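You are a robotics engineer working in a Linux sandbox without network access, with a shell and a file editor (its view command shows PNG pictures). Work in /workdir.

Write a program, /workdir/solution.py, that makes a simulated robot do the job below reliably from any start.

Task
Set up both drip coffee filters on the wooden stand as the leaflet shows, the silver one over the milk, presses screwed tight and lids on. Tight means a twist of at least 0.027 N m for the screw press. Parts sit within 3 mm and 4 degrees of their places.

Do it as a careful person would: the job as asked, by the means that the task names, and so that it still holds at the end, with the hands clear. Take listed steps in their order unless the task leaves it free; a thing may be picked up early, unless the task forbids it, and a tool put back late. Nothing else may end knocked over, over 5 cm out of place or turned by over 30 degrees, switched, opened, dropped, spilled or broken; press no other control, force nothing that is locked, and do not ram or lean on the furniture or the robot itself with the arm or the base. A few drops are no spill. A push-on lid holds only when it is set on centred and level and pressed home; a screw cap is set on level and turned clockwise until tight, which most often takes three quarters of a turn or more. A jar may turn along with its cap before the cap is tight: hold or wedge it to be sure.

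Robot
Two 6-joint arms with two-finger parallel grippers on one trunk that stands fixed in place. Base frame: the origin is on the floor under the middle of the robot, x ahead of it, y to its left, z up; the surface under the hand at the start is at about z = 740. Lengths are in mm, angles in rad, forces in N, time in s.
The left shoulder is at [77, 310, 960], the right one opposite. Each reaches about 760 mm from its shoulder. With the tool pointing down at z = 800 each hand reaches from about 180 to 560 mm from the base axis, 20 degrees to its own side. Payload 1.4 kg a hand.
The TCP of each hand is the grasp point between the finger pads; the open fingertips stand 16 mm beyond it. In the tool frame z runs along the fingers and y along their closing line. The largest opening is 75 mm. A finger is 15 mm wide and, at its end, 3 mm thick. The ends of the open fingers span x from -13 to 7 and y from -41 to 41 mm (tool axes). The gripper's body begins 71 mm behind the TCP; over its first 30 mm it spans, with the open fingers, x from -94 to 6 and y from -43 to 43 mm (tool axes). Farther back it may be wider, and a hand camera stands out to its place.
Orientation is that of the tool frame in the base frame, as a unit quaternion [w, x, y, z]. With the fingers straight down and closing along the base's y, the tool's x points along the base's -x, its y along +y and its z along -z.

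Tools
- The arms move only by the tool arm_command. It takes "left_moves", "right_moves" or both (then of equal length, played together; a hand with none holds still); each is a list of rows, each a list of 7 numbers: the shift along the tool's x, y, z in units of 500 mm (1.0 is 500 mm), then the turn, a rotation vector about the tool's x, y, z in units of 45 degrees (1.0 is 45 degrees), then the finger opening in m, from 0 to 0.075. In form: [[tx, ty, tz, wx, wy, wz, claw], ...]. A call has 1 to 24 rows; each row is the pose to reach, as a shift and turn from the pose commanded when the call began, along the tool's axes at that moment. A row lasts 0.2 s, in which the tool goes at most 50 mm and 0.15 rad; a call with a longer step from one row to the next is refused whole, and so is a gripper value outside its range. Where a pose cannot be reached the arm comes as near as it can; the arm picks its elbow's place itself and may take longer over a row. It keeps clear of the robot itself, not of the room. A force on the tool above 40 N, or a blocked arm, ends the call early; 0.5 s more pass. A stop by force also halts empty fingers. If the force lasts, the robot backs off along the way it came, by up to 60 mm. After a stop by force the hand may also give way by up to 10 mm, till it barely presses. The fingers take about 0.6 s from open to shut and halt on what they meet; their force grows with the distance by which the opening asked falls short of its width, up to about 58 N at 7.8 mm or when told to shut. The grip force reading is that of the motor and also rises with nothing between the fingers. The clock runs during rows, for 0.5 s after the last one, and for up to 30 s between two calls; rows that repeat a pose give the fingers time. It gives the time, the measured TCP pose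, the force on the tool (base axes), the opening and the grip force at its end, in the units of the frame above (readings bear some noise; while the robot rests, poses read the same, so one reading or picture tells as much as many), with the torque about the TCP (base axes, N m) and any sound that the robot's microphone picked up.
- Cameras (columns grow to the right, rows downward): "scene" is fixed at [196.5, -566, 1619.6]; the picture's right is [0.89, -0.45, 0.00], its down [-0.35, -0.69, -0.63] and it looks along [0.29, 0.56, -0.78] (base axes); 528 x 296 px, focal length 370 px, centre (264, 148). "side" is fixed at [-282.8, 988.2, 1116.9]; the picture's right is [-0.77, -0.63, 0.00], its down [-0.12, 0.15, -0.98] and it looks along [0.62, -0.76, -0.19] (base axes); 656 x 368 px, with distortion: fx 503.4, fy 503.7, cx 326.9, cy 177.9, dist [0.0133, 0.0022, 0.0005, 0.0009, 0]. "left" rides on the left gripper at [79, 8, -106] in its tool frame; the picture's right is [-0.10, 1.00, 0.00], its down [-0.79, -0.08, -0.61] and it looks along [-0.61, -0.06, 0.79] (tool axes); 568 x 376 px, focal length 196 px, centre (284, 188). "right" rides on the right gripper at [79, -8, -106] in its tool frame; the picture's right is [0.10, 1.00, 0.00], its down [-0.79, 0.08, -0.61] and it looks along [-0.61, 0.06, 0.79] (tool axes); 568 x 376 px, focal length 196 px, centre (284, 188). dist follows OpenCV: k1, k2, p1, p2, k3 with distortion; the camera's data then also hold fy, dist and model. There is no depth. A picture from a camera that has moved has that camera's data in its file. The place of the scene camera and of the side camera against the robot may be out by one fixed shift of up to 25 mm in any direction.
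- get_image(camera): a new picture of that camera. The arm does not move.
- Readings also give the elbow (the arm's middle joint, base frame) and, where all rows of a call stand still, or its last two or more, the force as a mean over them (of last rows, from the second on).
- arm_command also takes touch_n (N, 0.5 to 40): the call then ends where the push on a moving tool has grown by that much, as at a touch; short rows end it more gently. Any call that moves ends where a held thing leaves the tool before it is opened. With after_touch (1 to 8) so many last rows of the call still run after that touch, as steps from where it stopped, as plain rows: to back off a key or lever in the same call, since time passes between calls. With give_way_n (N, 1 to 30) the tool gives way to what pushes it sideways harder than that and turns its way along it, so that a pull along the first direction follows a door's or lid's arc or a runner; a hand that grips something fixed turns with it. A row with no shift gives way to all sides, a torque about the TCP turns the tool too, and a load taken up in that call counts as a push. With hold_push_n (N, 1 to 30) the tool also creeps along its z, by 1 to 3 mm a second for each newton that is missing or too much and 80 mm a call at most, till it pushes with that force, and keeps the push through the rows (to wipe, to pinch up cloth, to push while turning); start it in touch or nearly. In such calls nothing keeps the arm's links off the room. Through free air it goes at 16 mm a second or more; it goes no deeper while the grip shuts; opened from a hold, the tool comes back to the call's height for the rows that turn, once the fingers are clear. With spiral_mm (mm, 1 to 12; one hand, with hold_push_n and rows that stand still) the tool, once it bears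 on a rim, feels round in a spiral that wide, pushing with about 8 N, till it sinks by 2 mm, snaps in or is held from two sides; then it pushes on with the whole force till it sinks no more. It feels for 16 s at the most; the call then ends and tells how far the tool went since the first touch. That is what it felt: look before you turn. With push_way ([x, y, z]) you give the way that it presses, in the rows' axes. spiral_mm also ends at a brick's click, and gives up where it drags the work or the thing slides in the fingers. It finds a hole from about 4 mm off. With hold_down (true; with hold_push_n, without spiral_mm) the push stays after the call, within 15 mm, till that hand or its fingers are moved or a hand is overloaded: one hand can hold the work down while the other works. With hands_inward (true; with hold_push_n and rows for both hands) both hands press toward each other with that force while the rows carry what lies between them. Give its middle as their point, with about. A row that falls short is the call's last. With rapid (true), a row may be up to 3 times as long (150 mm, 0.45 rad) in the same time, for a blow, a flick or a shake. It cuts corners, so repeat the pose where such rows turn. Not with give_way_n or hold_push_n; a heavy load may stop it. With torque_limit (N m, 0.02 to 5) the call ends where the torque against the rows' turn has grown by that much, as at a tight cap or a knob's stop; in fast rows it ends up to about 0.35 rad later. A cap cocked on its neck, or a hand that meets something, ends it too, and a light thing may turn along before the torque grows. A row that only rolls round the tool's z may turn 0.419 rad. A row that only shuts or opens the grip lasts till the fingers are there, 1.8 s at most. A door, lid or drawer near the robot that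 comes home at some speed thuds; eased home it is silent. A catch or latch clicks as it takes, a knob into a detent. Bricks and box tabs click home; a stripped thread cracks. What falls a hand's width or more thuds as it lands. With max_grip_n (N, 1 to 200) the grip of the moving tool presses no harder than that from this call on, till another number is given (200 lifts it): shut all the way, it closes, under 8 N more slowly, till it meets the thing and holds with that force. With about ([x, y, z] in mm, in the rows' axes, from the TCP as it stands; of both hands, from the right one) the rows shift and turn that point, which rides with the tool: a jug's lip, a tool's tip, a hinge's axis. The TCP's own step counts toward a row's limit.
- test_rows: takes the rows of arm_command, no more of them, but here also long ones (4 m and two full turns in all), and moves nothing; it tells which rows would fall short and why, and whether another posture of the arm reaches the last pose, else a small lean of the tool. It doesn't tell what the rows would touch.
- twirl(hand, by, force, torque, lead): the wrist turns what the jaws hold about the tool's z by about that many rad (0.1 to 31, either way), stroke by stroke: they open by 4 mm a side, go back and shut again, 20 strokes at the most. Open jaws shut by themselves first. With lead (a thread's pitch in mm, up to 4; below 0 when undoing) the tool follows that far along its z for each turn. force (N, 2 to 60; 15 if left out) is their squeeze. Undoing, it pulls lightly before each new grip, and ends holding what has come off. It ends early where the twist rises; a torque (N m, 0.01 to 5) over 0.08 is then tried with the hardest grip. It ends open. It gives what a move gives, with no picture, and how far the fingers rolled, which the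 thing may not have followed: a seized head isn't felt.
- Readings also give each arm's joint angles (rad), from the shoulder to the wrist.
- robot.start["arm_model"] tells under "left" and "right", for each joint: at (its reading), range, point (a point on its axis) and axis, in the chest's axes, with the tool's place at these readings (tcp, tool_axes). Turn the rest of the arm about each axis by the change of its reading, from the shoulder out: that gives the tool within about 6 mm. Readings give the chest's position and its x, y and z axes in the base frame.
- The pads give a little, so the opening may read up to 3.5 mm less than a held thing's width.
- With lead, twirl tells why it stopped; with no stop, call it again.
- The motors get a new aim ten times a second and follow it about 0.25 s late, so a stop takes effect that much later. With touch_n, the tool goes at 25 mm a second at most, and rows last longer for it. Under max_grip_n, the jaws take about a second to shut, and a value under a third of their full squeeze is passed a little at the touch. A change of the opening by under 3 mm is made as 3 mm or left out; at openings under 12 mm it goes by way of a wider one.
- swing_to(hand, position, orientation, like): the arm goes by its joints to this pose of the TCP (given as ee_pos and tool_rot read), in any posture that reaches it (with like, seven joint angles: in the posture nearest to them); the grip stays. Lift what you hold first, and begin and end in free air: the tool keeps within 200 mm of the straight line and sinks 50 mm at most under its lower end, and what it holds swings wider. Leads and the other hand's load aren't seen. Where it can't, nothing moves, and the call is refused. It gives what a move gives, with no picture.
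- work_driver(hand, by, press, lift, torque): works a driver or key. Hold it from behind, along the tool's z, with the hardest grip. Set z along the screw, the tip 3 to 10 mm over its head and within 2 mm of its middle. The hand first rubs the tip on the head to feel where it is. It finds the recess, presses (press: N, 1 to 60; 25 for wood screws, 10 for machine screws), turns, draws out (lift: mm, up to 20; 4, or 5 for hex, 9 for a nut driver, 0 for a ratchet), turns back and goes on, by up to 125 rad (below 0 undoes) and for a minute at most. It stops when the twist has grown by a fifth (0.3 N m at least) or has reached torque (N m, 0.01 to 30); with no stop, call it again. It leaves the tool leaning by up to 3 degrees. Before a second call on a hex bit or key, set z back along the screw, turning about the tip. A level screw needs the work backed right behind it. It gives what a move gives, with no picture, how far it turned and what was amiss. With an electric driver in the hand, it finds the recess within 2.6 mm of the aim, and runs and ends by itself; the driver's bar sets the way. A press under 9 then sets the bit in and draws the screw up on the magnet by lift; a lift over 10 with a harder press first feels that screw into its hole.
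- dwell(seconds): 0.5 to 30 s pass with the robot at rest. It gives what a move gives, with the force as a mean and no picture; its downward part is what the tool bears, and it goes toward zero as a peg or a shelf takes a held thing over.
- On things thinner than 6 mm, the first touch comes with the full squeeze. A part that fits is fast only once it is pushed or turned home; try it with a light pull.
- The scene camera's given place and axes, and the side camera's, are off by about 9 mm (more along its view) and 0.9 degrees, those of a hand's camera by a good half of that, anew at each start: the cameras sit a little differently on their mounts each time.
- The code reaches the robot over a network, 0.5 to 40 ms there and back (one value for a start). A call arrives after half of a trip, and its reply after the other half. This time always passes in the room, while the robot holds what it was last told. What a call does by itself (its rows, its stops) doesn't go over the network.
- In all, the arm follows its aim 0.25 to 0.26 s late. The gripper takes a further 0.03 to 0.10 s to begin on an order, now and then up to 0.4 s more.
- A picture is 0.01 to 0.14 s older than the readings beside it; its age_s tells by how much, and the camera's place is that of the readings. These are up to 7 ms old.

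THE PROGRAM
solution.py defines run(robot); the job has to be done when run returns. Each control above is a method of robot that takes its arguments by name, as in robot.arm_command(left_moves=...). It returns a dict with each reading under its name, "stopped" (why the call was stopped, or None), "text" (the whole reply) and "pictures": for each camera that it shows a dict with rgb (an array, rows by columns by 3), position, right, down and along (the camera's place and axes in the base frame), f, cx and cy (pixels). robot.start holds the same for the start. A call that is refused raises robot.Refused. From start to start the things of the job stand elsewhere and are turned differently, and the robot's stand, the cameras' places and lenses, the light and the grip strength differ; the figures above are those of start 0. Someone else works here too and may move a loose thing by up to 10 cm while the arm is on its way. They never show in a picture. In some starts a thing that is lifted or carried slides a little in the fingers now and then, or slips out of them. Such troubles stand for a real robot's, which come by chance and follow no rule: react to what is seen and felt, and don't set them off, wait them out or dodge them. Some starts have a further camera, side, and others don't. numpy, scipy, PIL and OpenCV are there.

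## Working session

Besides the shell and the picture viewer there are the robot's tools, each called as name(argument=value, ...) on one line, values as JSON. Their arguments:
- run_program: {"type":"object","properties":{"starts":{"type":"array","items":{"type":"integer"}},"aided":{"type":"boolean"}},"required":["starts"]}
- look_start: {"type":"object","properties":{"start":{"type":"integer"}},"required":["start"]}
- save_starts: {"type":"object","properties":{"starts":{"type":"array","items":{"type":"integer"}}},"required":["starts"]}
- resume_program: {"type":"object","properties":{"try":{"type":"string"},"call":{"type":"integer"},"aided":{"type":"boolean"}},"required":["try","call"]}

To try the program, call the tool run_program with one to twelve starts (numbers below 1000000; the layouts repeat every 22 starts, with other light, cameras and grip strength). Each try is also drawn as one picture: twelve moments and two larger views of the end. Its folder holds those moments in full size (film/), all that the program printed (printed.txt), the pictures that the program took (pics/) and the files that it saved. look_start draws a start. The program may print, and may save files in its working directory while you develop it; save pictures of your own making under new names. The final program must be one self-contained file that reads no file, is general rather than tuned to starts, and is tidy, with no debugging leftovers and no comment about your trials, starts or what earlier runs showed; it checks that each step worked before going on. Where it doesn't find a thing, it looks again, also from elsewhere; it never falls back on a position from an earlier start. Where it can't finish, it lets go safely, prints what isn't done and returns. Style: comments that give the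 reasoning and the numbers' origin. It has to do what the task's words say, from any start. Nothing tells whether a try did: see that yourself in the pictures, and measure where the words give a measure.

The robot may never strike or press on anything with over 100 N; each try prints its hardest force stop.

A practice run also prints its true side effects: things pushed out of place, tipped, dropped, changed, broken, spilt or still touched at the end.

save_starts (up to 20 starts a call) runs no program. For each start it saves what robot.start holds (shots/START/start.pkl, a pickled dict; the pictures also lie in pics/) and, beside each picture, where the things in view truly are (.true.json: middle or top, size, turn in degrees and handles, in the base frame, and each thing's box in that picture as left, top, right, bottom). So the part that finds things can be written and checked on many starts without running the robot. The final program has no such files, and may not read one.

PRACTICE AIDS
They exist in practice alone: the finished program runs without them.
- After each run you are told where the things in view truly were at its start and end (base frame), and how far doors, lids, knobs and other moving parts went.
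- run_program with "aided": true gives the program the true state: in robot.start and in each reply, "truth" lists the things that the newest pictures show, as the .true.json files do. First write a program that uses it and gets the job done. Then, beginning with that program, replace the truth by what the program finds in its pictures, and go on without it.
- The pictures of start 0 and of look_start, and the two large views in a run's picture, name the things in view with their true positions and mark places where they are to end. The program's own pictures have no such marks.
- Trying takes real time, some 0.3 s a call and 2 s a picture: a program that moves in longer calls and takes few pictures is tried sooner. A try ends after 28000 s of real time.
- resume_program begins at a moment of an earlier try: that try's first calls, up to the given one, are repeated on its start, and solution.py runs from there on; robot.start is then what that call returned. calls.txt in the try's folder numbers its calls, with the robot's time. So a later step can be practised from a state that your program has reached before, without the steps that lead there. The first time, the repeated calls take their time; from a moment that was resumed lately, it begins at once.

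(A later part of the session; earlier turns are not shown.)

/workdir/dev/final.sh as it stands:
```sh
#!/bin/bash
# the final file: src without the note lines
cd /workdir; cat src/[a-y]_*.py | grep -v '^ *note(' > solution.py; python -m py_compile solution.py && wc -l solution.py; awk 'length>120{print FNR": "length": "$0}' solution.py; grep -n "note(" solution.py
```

run_program(starts=[80,87,26,3,9], aided=true)

```text
start 80: the program ran to its end; ended at 1344 s after 831 calls; force stops 0; side effects: none; picture: runs/041_start80/film.png
truly, at the start (base frame, mm): wooden coffee stand middle [530.0, 25.0, 750.0], turned -77.0 degrees; glass of condensed milk middle [582.0, 203.0, 789.0], turned -111.0 degrees; silver filter saucer middle [437.0, -218.0, 754.0], turned -37.0 degrees; silver filter chamber middle [654.0, 408.0, 774.0], turned -44.0 degrees; silver filter lid middle [557.0, 432.0, 760.0], turned 137.0 degrees; empty coffee tumbler middle [583.0, -229.0, 789.0], turned 41.0 degrees; red filter saucer middle [525.0, 318.0, 756.0], turned -52.0 degrees; red filter chamber middle [658.0, -331.0, 774.0], turned -44.0 degrees; red filter lid middle [468.0, -360.0, 760.0], turned 121.0 degrees; screw press middle [631.0, 311.0, 764.0], turned 50.0 degrees; screw press middle [565.0, -390.0, 764.0], turned 170.0 degrees; coffee glass board middle [564.0, 314.0, 744.0], turned -91.0 degrees; yellow t-shirt middle [594.0, -570.0, 777.0], its own corners (two of the hem, then the upper outer ends) [[590.0, -491.0, 746.0], [598.0, -563.0, 746.0], [496.0, -619.0, 746.0], [671.0, -516.0, 746.0]], the middle of its top edge [571.0, -654.0, 750.0], 21% lying open; blue washing trug middle [585.0, -567.0, 782.0], turned 180.0 degrees; drip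 filter board middle [572.0, -312.0, 744.0], turned -90.0 degrees
truly, at the end (base frame, mm): wooden coffee stand middle [530.0, 24.0, 750.0], turned -77.0 degrees; glass of condensed milk middle [518.0, 83.0, 792.0], turned -129.0 degrees; silver filter saucer middle [516.0, 82.0, 835.0], turned -63.0 degrees; silver filter chamber middle [516.0, 83.0, 861.0], turned -93.0 degrees; silver filter lid middle [516.0, 83.0, 894.0], turned 96.0 degrees; empty coffee tumbler middle [542.0, -35.0, 792.0], turned 61.0 degrees; red filter saucer middle [543.0, -34.0, 835.0], turned -87.0 degrees; red filter chamber middle [543.0, -34.0, 861.0], turned -21.0 degrees; red filter lid middle [544.0, -34.0, 894.0], turned 158.0 degrees; screw press middle [516.0, 83.0, 868.0], turned 13.0 degrees; screw press middle [543.0, -34.0, 868.0], turned -159.0 degrees; coffee glass board middle [564.0, 314.0, 744.0], turned -91.0 degrees; blue washing trug middle [585.0, -567.0, 782.0], turned 180.0 degrees; yellow t-shirt middle [594.0, -570.0, 777.0], its own corners (two of the hem, then the upper outer ends) [[590.0, -491.0, 746.0], [598.0, -563.0, 746.0], [496.0, -619.0, 746.0], [671.0, -516.0, 746.0]], the middle of its top edge [571.0, -654.0, 750.0], 21% lying open; drip filter board middle [572.0, -312.0, 744.0], turned -90.0 degrees
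Setback: the red filter's saucer isn't where it was.
Both filters are set up.

start 87: the program ran to its end; ended at 1479 s after 933 calls; force stops 0; side effects: none; picture: runs/041_start87/film.png
truly, at the start (base frame, mm): wooden coffee stand middle [519.0, 14.0, 750.0], turned 27.0 degrees; glass of condensed milk middle [582.0, 182.0, 789.0], turned -116.0 degrees; silver filter saucer middle [514.0, -218.0, 756.0], turned 70.0 degrees; silver filter chamber middle [581.0, 392.0, 774.0], turned 129.0 degrees; silver filter lid middle [454.0, 388.0, 760.0], turned 152.0 degrees; empty coffee tumbler middle [715.0, -187.0, 786.0], turned 60.0 degrees; red filter saucer middle [483.0, 261.0, 756.0], turned 156.0 degrees; red filter chamber middle [651.0, -336.0, 774.0], turned 166.0 degrees; red filter lid middle [466.0, -366.0, 760.0], turned -112.0 degrees; screw press middle [605.0, 283.0, 764.0], turned 35.0 degrees; screw press middle [572.0, -312.0, 764.0], turned -90.0 degrees; coffee glass board middle [542.0, 286.0, 744.0], turned -92.0 degrees; yellow t-shirt middle [594.0, -570.0, 777.0], its own corners (two of the hem, then the upper outer ends) [[590.0, -491.0, 746.0], [598.0, -563.0, 746.0], [496.0, -619.0, 746.0], [671.0, -516.0, 746.0]], the middle of its top edge [571.0, -654.0, 750.0], 21% lying open; blue washing trug middle [585.0, -567.0, 782.0], turned 180.0 degrees; drip filter board middle [572.0, -312.0, 744.0], turned -90.0 degrees
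truly, at the end (base frame, mm): wooden coffee stand middle [519.0, 14.0, 750.0], turned 27.0 degrees; glass of condensed milk middle [573.0, 41.0, 792.0], turned -133.0 degrees; silver filter saucer middle [571.0, 42.0, 835.0], turned 92.0 degrees; silver filter chamber middle [571.0, 41.0, 861.0], turned 90.0 degrees; silver filter lid middle [571.0, 41.0, 894.0], turned 108.0 degrees; empty coffee tumbler middle [466.0, -13.0, 792.0], turned 83.0 degrees; red filter saucer middle [466.0, -13.0, 835.0], turned 119.0 degrees; red filter chamber middle [466.0, -13.0, 861.0], turned -166.0 degrees; red filter lid middle [465.0, -13.0, 894.0], turned -64.0 degrees; screw press middle [571.0, 41.0, 868.0], turned 9.0 degrees; coffee glass board middle [542.0, 286.0, 744.0], turned -92.0 degrees; blue washing trug middle [585.0, -567.0, 782.0], turned 180.0 degrees; yellow t-shirt middle [594.0, -570.0, 777.0], its own corners (two of the hem, then the upper outer ends) [[590.0, -491.0, 746.0], [598.0, -563.0, 746.0], [496.0, -619.0, 746.0], [671.0, -516.0, 746.0]], the middle of its top edge [571.0, -654.0, 750.0], 21% lying open; drip filter board middle [572.0, -312.0, 744.0], turned -90.0 degrees
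Setback: the red filter's glass isn't where it was.
Setback: the right arm was stopped: stopped in row 7 (right hand): the held thing left the tool; the commanded pose is now the measured one.
Both filters are set up.

start 26: the program ran to its end; ended at 1327 s after 832 calls; force stops 0; side effects: none; picture: runs/041_start26/film.png
truly, at the start (base frame, mm): wooden coffee stand middle [558.0, -4.0, 750.0], turned 56.0 degrees; glass of condensed milk middle [576.0, 218.0, 789.0], turned 36.0 degrees; silver filter saucer middle [497.0, -247.0, 756.0], turned -90.0 degrees; silver filter chamber middle [647.0, 398.0, 774.0], turned -90.0 degrees; silver filter lid middle [454.0, 416.0, 760.0], turned -38.0 degrees; empty coffee tumbler middle [714.0, -213.0, 786.0], turned 147.0 degrees; red filter saucer middle [440.0, 213.0, 756.0], turned -112.0 degrees; red filter chamber middle [707.0, -378.0, 772.0], turned -117.0 degrees; red filter lid middle [453.0, -356.0, 760.0], turned 67.0 degrees; screw press middle [442.0, 298.0, 764.0], turned 97.0 degrees; screw press middle [561.0, -397.0, 764.0], turned 91.0 degrees; coffee glass board middle [558.0, 303.0, 744.0], turned -94.0 degrees; drip filter board middle [572.0, -312.0, 744.0], turned -90.0 degrees
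truly, at the end (base frame, mm): wooden coffee stand middle [558.0, -4.0, 750.0], turned 56.0 degrees; glass of condensed milk middle [591.0, 47.0, 792.0], turned 18.0 degrees; silver filter saucer middle [592.0, 47.0, 835.0], turned -74.0 degrees; silver filter chamber middle [591.0, 46.0, 861.0], turned -136.0 degrees; silver filter lid middle [592.0, 47.0, 894.0], turned -79.0 degrees; empty coffee tumbler middle [523.0, -54.0, 792.0], turned 167.0 degrees; red filter saucer middle [524.0, -54.0, 835.0], turned -124.0 degrees; red filter chamber middle [525.0, -54.0, 861.0], turned -96.0 degrees; red filter lid middle [524.0, -53.0, 894.0], turned 104.0 degrees; screw press middle [591.0, 46.0, 868.0], turned 63.0 degrees; screw press middle [525.0, -54.0, 868.0], turned 117.0 degrees; blue washing trug middle [585.0, -567.0, 782.0], turned 180.0 degrees; yellow t-shirt middle [594.0, -570.0, 777.0], its own corners (two of the hem, then the upper outer ends) [[590.0, -491.0, 746.0], [598.0, -563.0, 746.0], [496.0, -619.0, 746.0], [671.0, -516.0, 746.0]], the middle of its top edge [571.0, -654.0, 750.0], 21% lying open; coffee glass board middle [558.0, 303.0, 744.0], turned -94.0 degrees; drip filter board middle [572.0, -312.0, 744.0], turned -90.0 degrees
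Both filters are set up.

start 3: the program ran to its end; ended at 278 s after 163 calls; force stops 0; side effects: none; picture: runs/041_start3/film.png
truly, at the start (base frame, mm): wooden coffee stand middle [489.0, 55.0, 750.0], turned -167.0 degrees; glass of condensed milk middle [665.0, 300.0, 789.0], turned -163.0 degrees; silver filter saucer middle [522.0, -145.0, 756.0], turned -18.0 degrees; silver filter chamber middle [599.0, 476.0, 772.0], turned -127.0 degrees; silver filter lid middle [448.0, 462.0, 759.0], turned 69.0 degrees; empty coffee tumbler middle [710.0, -179.0, 787.0], turned -104.0 degrees; red filter saucer middle [453.0, 335.0, 756.0], turned 148.0 degrees; red filter chamber middle [666.0, -342.0, 774.0], turned 90.0 degrees; red filter lid middle [560.0, -257.0, 760.0], turned -118.0 degrees; screw press middle [655.0, 385.0, 764.0], turned -78.0 degrees; screw press middle [647.0, -261.0, 764.0], turned -100.0 degrees; yellow t-shirt middle [594.0, -520.0, 777.0], its own corners (two of the hem, then the upper outer ends) [[590.0, -441.0, 746.0], [598.0, -513.0, 746.0], [496.0, -569.0, 746.0], [671.0, -466.0, 746.0]], the middle of its top edge [571.0, -604.0, 750.0], 21% lying open; blue washing trug middle [585.0, -517.0, 782.0], turned 180.0 degrees; drip filter board middle [572.0, -262.0, 744.0], turned -90.0 degrees; coffee glass board middle [561.0, 337.0, 744.0], turned -93.0 degrees
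truly, at the end (base frame, mm): wooden coffee stand middle [489.0, 55.0, 750.0], turned -167.0 degrees; glass of condensed milk middle [549.0, 69.0, 792.0], turned 161.0 degrees; silver filter saucer middle [522.0, -145.0, 756.0], turned -18.0 degrees; silver filter chamber middle [599.0, 476.0, 772.0], turned -127.0 degrees; silver filter lid middle [448.0, 462.0, 759.0], turned 69.0 degrees; empty coffee tumbler middle [431.0, 40.0, 792.0], turned -69.0 degrees; red filter saucer middle [453.0, 335.0, 756.0], turned 148.0 degrees; red filter chamber middle [666.0, -342.0, 774.0], turned 90.0 degrees; red filter lid middle [560.0, -257.0, 760.0], turned -118.0 degrees; screw press middle [655.0, 385.0, 764.0], turned -78.0 degrees; screw press middle [647.0, -261.0, 764.0], turned -100.0 degrees; blue washing trug middle [585.0, -517.0, 782.0], turned 180.0 degrees; yellow t-shirt middle [594.0, -520.0, 777.0], its own corners (two of the hem, then the upper outer ends) [[590.0, -441.0, 746.0], [598.0, -513.0, 746.0], [496.0, -569.0, 746.0], [671.0, -466.0, 746.0]], the middle of its top edge [571.0, -604.0, 750.0], 21% lying open; coffee glass board middle [561.0, 337.0, 744.0], turned -93.0 degrees; drip filter board middle [572.0, -262.0, 744.0], turned -90.0 degrees
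swapped
Setback: the silver filter's glass isn't where it was.
Both filters are set up.

start 9: the program ran to its end; ended at 286 s after 186 calls; force stops 0; side effects: none; picture: runs/041_start9/film.png
truly, at the start (base frame, mm): wooden coffee stand middle [488.0, 7.0, 750.0], turned 168.0 degrees; glass of condensed milk middle [651.0, 180.0, 789.0], turned 138.0 degrees; silver filter saucer middle [468.0, -173.0, 756.0], turned 50.0 degrees; silver filter chamber middle [665.0, 295.0, 774.0], turned 165.0 degrees; silver filter lid middle [500.0, 358.0, 760.0], turned -57.0 degrees; empty coffee tumbler middle [558.0, -366.0, 789.0], turned -112.0 degrees; red filter saucer middle [478.0, 224.0, 756.0], turned -48.0 degrees; red filter chamber middle [676.0, -361.0, 774.0], turned 132.0 degrees; red filter lid middle [452.0, -327.0, 760.0], turned 87.0 degrees; screw press middle [615.0, 389.0, 764.0], turned -154.0 degrees; screw press middle [582.0, -281.0, 764.0], turned 180.0 degrees; yellow t-shirt middle [594.0, -570.0, 777.0], its own corners (two of the hem, then the upper outer ends) [[590.0, -491.0, 746.0], [598.0, -563.0, 746.0], [496.0, -619.0, 746.0], [671.0, -516.0, 746.0]], the middle of its top edge [571.0, -654.0, 750.0], 21% lying open; blue washing trug middle [585.0, -567.0, 782.0], turned 180.0 degrees; coffee glass board middle [569.0, 277.0, 744.0], turned -87.0 degrees; drip filter board middle [560.0, -282.0, 744.0], turned -89.0 degrees
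truly, at the end (base frame, mm): wooden coffee stand middle [488.0, 7.0, 750.0], turned 168.0 degrees; glass of condensed milk middle [431.0, 20.0, 792.0], turned 111.0 degrees; silver filter saucer middle [468.0, -173.0, 756.0], turned 50.0 degrees; silver filter chamber middle [665.0, 295.0, 774.0], turned 165.0 degrees; silver filter lid middle [500.0, 358.0, 760.0], turned -57.0 degrees; empty coffee tumbler middle [548.0, -5.0, 792.0], turned -73.0 degrees; red filter saucer middle [478.0, 224.0, 756.0], turned -48.0 degrees; red filter chamber middle [676.0, -361.0, 774.0], turned 132.0 degrees; red filter lid middle [452.0, -327.0, 760.0], turned 87.0 degrees; screw press middle [615.0, 389.0, 764.0], turned -154.0 degrees; screw press middle [582.0, -281.0, 764.0], turned 180.0 degrees; blue washing trug middle [585.0, -567.0, 782.0], turned 180.0 degrees; yellow t-shirt middle [594.0, -570.0, 777.0], its own corners (two of the hem, then the upper outer ends) [[590.0, -491.0, 746.0], [598.0, -563.0, 746.0], [496.0, -619.0, 746.0], [671.0, -516.0, 746.0]], the middle of its top edge [571.0, -654.0, 750.0], 21% lying open; drip filter board middle [560.0, -282.0, 744.0], turned -89.0 degrees; coffee glass board middle [569.0, 277.0, 744.0], turned -87.0 degrees
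swapped
Setback: the red filter's glass doesn't sit right.
Both filters are set up.
```

```bash
cd /workdir; for s in 80 87 26 3 9; do echo "== $s"; grep -h "pool glass" runs/041_start$s/log.txt | cut -c1-90; grep -h " milk " runs/041_start$s/log.txt | head -8 | tr '\n' ';'; echo; grep -h "slack" runs/041_start$s/log.txt | awk '{printf "%s/%s ",$4,$5}'; echo; grep -h " stroke " runs/041_start$s/log.txt | awk '{printf "%s",($4=="True")?"T":"."}'; echo; grep -h "SETBACK\|FAIL\|END\| centre " runs/041_start$s/log.txt | cut -c1-150; done; grep -h -A12 -m1 "stroke True" runs/041_start80/log.txt | cut -c1-130
```

```text
== 80
45 59s pool glass [0.45, 0.42, 0.11, 0.1] [-0.16, 0.17]
71 106s milk -0.18;92 134s milk 0.19;144 207s milk 0.24;147 215s milk -0.11;169 274s milk -0.7;193 307s milk 0.9;213 333s milk -0.6;235 363s milk 0.74;
17.5/-1.0 17.8/1.1 18.5/0.1 19.6/-3.3 17.5/4.7 17.5/-0.5 18.2/-2.5 17.5/3.2 17.5/0.8 18.2/4.1 17.5/3.2 19.6/1.8 18.5/-2.5 18.5/4.2 17.8/-4.4 18.5/-0.5 17.5/1.6 19.6/-5.2 17.5/0.3 17.5/-1.7 17.8/4.2 18.5/-1.0 17.8/-7.4 17.5/3.0 17.5/1.0 18.5/1.5 18.5/1.5 17.5/-0.3 17.5/4.0 17.5/3.8 18.5/1.6 18.5/6.4 18.5/3.0 19.6/3.5 18.5/5.3 17.5/4.1 17.5/0.7 18.5/2.1 18.5/2.5 17.5/1.3 17.5/-0.3 17.5/-0.6 17.5/-3.9 
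.....................TT..................TT
96 139s SETBACK the red filter's saucer isn't where it was
782 1269s centre 1 lid [1.3 0.2] ch [2. 1.] max 2.3 true [1.5 0.5] [2.5 0.5] a0.90/0.78
799 1298s centre 1 lid [-1.2 -0.2] ch [-1.2  0.7] max 1.4 true [-0.5  0.5] [-0.5  0.5] a0.91/0.79
804 1309s centre -1 lid [-1.7 -0.2] ch [-1.9 -1. ] max 2.2 true [-2.5 -0.5] [-3.5 -0.5] a0.92/0.73
826 1335s centre -1 lid [1.3 0.6] ch [1.3 0.6] max 1.4 true [0.5 0.5] [-0.5  0.5] a0.93/0.69
831 1344s END cpu 137
== 87
45 60s pool glass [0.49, 0.39, 0.3, 0.16] [0.22, -0.48]
139 219s pool glass [0.48, 0.26, 0.23, 0.23] [-0.11, 0.0]
68 106s milk 0.29;139 219s milk 0.34;187 294s milk -0.2;209 319s milk 0.79;230 349s milk -0.55;255 378s milk 0.73;279 410s milk -0.6;303 443s milk 42.8;
18.5/0.3 18.5/4.7 17.6/0.5 17.6/5.8 18.5/5.6 17.6/1.2 19.6/4.6 17.6/3.9 17.6/0.6 18.5/3.3 19.6/2.1 17.6/2.0 17.6/1.2 18.5/1.3 18.5/7.6 18.5/3.4 17.6/-1.5 18.5/-2.2 17.6/1.3 18.5/3.9 18.5/5.0 18.5/5.5 18.5/2.9 18.5/-0.0 17.8/-3.6 18.5/2.3 18.5/0.9 18.5/-1.5 18.5/-1.2 18.5/0.1 18.5/0.7 18.5/1.8 18.5/1.0 18.5/-0.7 18.5/3.4 18.5/3.4 18.5/1.0 18.5/3.9 18.5/2.3 18.5/2.4 19.6/-4.0 
.......................TT..............TT
91 150s SETBACK the red filter's glass isn't where it was
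800 1262s SETBACK the right arm was stopped: stopped in row 7 (right hand): the held thing left the tool; the commanded pose is now the measured one
892 1400s centre 1 lid [ 2.4 -4.1] ch [ 1.7 -3.2] max 4.7 true [ 1.5 -4.2] [ 1.5 -3.2] a0.88/0.78
907 1429s centre 1 lid [-1.1 -0.2] ch [-1.4 -0.1] max 1.4 true [-1.5 -0.2] [-1.5 -0.2] a0.89/0.82
912 1438s centre -1 lid [2.4 0.9] ch [2.1 0.9] max 2.6 true [2.5 1.2] [1.5 0.2] a0.91/0.69
927 1465s centre -1 lid [-0.3  0. ] ch [0.7 0.4] max 0.8 true [-0.5  0.2] [0.5 0.2] a0.91/0.80
933 1479s END cpu 184
== 26
45 61s pool glass [0.4, 0.39, 0.15, 0.14] [0.18, -0.42]
65 104s milk 0.26;108 166s milk -0.21;132 195s milk 0.89;153 226s milk -0.47;174 253s milk 0.8;214 313s milk -0.53;236 347s milk 39.83;519 803s milk -60.58;
17.4/1.4 18.6/5.1 17.7/2.8 18.3/0.5 18.3/8.0 18.3/4.3 17.7/0.1 18.3/1.3 18.3/1.4 18.3/5.4 18.3/-1.1 18.3/-1.6 17.7/4.6 18.3/-3.4 18.3/-4.5 18.3/1.3 18.3/4.2 18.3/4.6 18.3/2.8 18.3/-0.1 18.3/0.4 18.3/3.7 18.3/0.9 18.3/1.9 18.3/9.3 18.3/2.7 18.3/4.1 17.1/0.2 17.7/-0.5 18.3/3.6 17.4/-0.6 17.4/0.7 18.3/2.8 18.6/0.4 17.7/1.3 18.3/3.3 17.7/2.7 17.4/1.5 18.6/2.6 17.7/-3.6 18.6/3.6 18.3/4.0 18.6/0.9 17.7/1.6 18.3/3.5 18.6/2.3 17.7/-2.3 
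........................TT...................TT
793 1258s centre 1 lid [-1.  -2.1] ch [-0.8 -1.5] max 2.3 true [-1.6 -1.7] [-0.6 -1.7] a0.87/0.79
807 1280s centre 1 lid [0.4 1.1] ch [0.1 1.1] max 1.2 true [0.4 1.3] [-0.6  0.3] a0.87/0.79
812 1290s centre -1 lid [ 2.4 -1.3] ch [ 2.3 -3. ] max 3.8 true [ 2.6 -1.3] [ 1.6 -1.3] a0.88/0.74
827 1317s centre -1 lid [ 0.2 -0. ] ch [ 1. -1.] max 1.4 true [-0.4  0.7] [ 0.6 -0.3] a0.89/0.82
832 1327s END cpu 54
== 3
45 60s pool glass [0.37, 0.35, 0.33, 0.15] [-0.54, 0.18]
110 178s pool glass [0.56, 0.34, 0.26, 0.21] [-0.13, 0.19]
132 232s milk 0.33;157 264s milk -0.24;160 272s milk 0.25;162 274s milk -0.26;


65 116s SETBACK the silver filter's glass isn't where it was
163 278s END cpu 156
== 9
46 61s pool glass [0.51, 0.46, 0.12, 0.1] [-0.23, 0.19]
138 199s pool glass [0.52, 0.48, 0.27, 0.26] [-0.24, 0.14]
70 107s milk 0.34;72 109s milk 0.34;74 111s milk 0.3;76 114s milk 0.34;161 256s milk -0.38;181 279s milk 0.35;183 280s milk 0.34;185 282s milk -0.35;


86 124s SETBACK the red filter's glass doesn't sit right
186 286s END cpu 155
472 755s stroke True Tz 0.0 F [1.2 0.8 2.8] w 13.6
475 758s slack 18.5 -1.0
478 762s press a0.79/0.71 sunk 4.1 true 4 rel 223.0 ch -24.0 [542.0, -35.0, 861.0] 0
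480 764s press a0.75/0.83 sunk 4.1 true 4 rel 223.0 ch -24.0 [542.0, -35.0, 861.0] 0
483 769s press a0.64/0.80 sunk 4.2 true 4 rel 223.0 ch -24.0 [542.0, -35.0, 861.0] 0
483 769s knob miss [ 0.4 -0.3 -1.2]
487 773s stroke True Tz -0.04 F [-2.1 -0.9 -0.1] w 13.6
490 775s slack 17.8 -7.4
493 781s press a0.75/0.77 sunk 4.2 true 4 rel 221.0 ch -20.0 [545.0, -35.0, 861.0] 0
493 781s plan silver filter's press [(1.2, 'left', 35), (0.5, 'left', 35), (0.1, 'left', 30)]
493 781s route 2 8
494 786s route -44 1
496 790s sight a0.77 [-0.7  2.6  0.5] t0/0 trim [ 0.9 -0.8  1.5 -0.6 -1.1  0.4]
```

View /workdir/runs/041_start87/film.png

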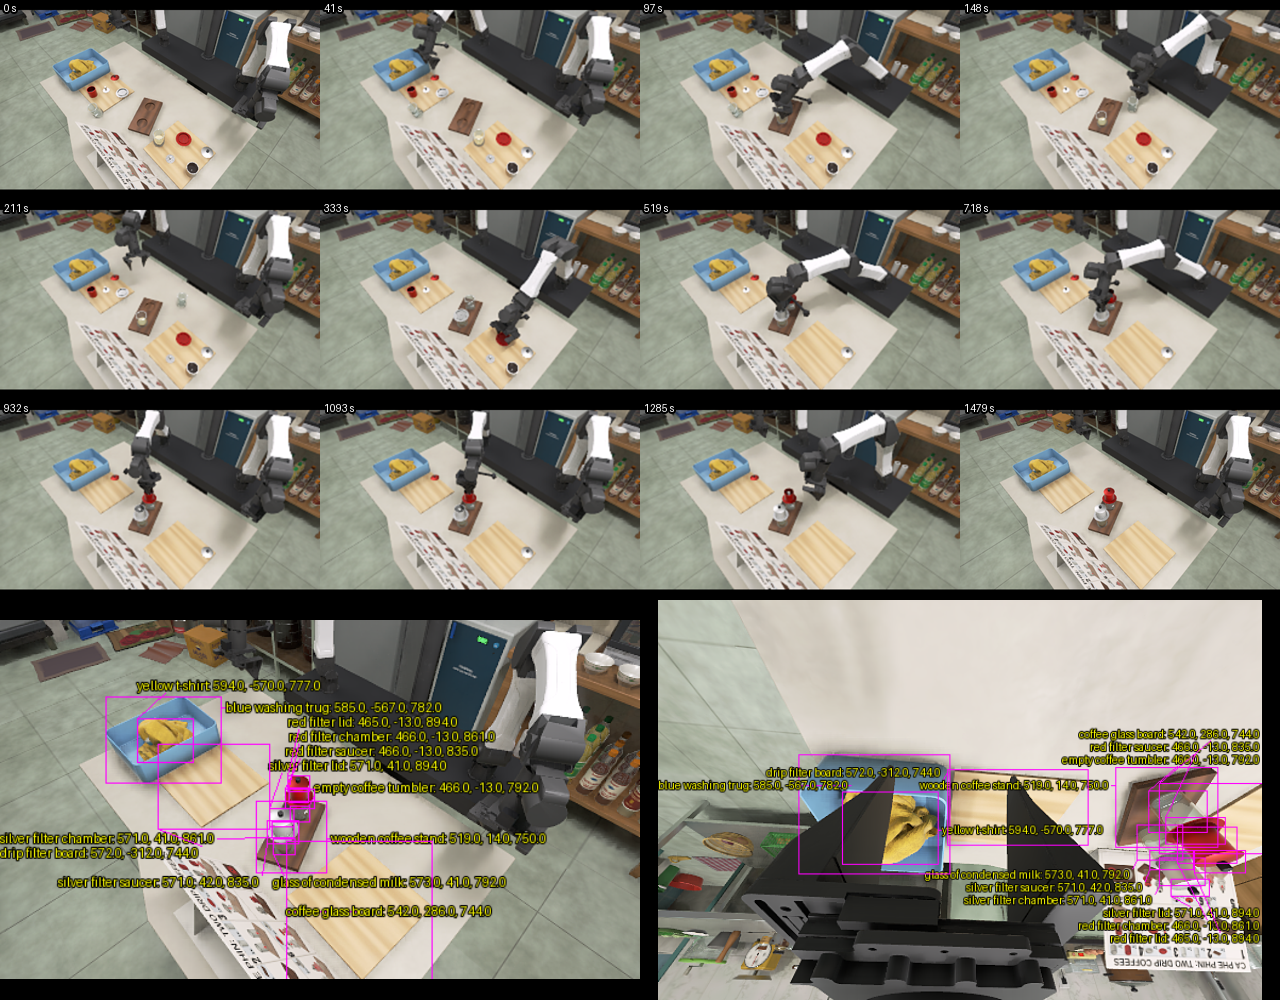

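```bash
cd /workdir; dev/final.sh; cp solution.py solution_042.py; rm -rf src_042; cp -r src src_042; python3 -m pyflakes solution.py 2>/dev/null | head; sed -n 1,45p solution.py; diff solution_039.py solution.py | grep -c '^[<>]'
```

```text
2073 solution.py
"""Set up two drip coffee filters on their wooden stand, as the leaflet shows.

The leaflet's order is kept: the glasses go into the stand's recesses, then come the saucers, the chambers, the screw
presses and the lids, the silver parts over the milk and the red ones over the empty tumbler.

Each part has only 1.5 mm of play in the one below it, while the fingertips lie 2 to 6 degrees and some mm from where
they are read. So the work is guided by the hands' cameras:

1. Both hands take pictures of the table. The stand serves as a target of known size to calibrate arms and cameras,
   and each part is found by fitting its outline to the edges in all pictures at once.
2. Arm and hold are chosen so that one grip serves to take a part and to set it in; failing that, it is put down
   in between and taken anew.
3. On the way in, each picture shows the held part and its seat together, so the arm's errors cancel. After letting
   go, another picture checks that the part sits home.
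4. A press is screwed by one hand, which bears down on it so that friction keeps the stack from turning along.
5. After any setback the hands are freed, the table is searched anew, and the work goes on from what is seen.

Lengths are in mm, forces in N and joint angles in rad; yaw, tilt and lean are in degrees. A pose is a position and a
rotation matrix in the base frame. The sizes of the things and of the hand are measured from pictures of them.
"""

import contextlib
import copy
import itertools
from dataclasses import dataclass, replace

import cv2
import numpy as np

# ---------------------------------------------------------------------------------------------------------------------
# Geometry
# ---------------------------------------------------------------------------------------------------------------------

UP = np.array([0.0, 0.0, 1.0])
# The arm has six joints; the third of its seven readings belongs to none and stays 0.
JOINTS = [0, 1, 3, 4, 5, 6]


def norm(vector):
    return np.linalg.norm(vector, axis=-1)


def unit(vector):
    return vector / (norm(vector)[..., None] + 1e-12)

113
```

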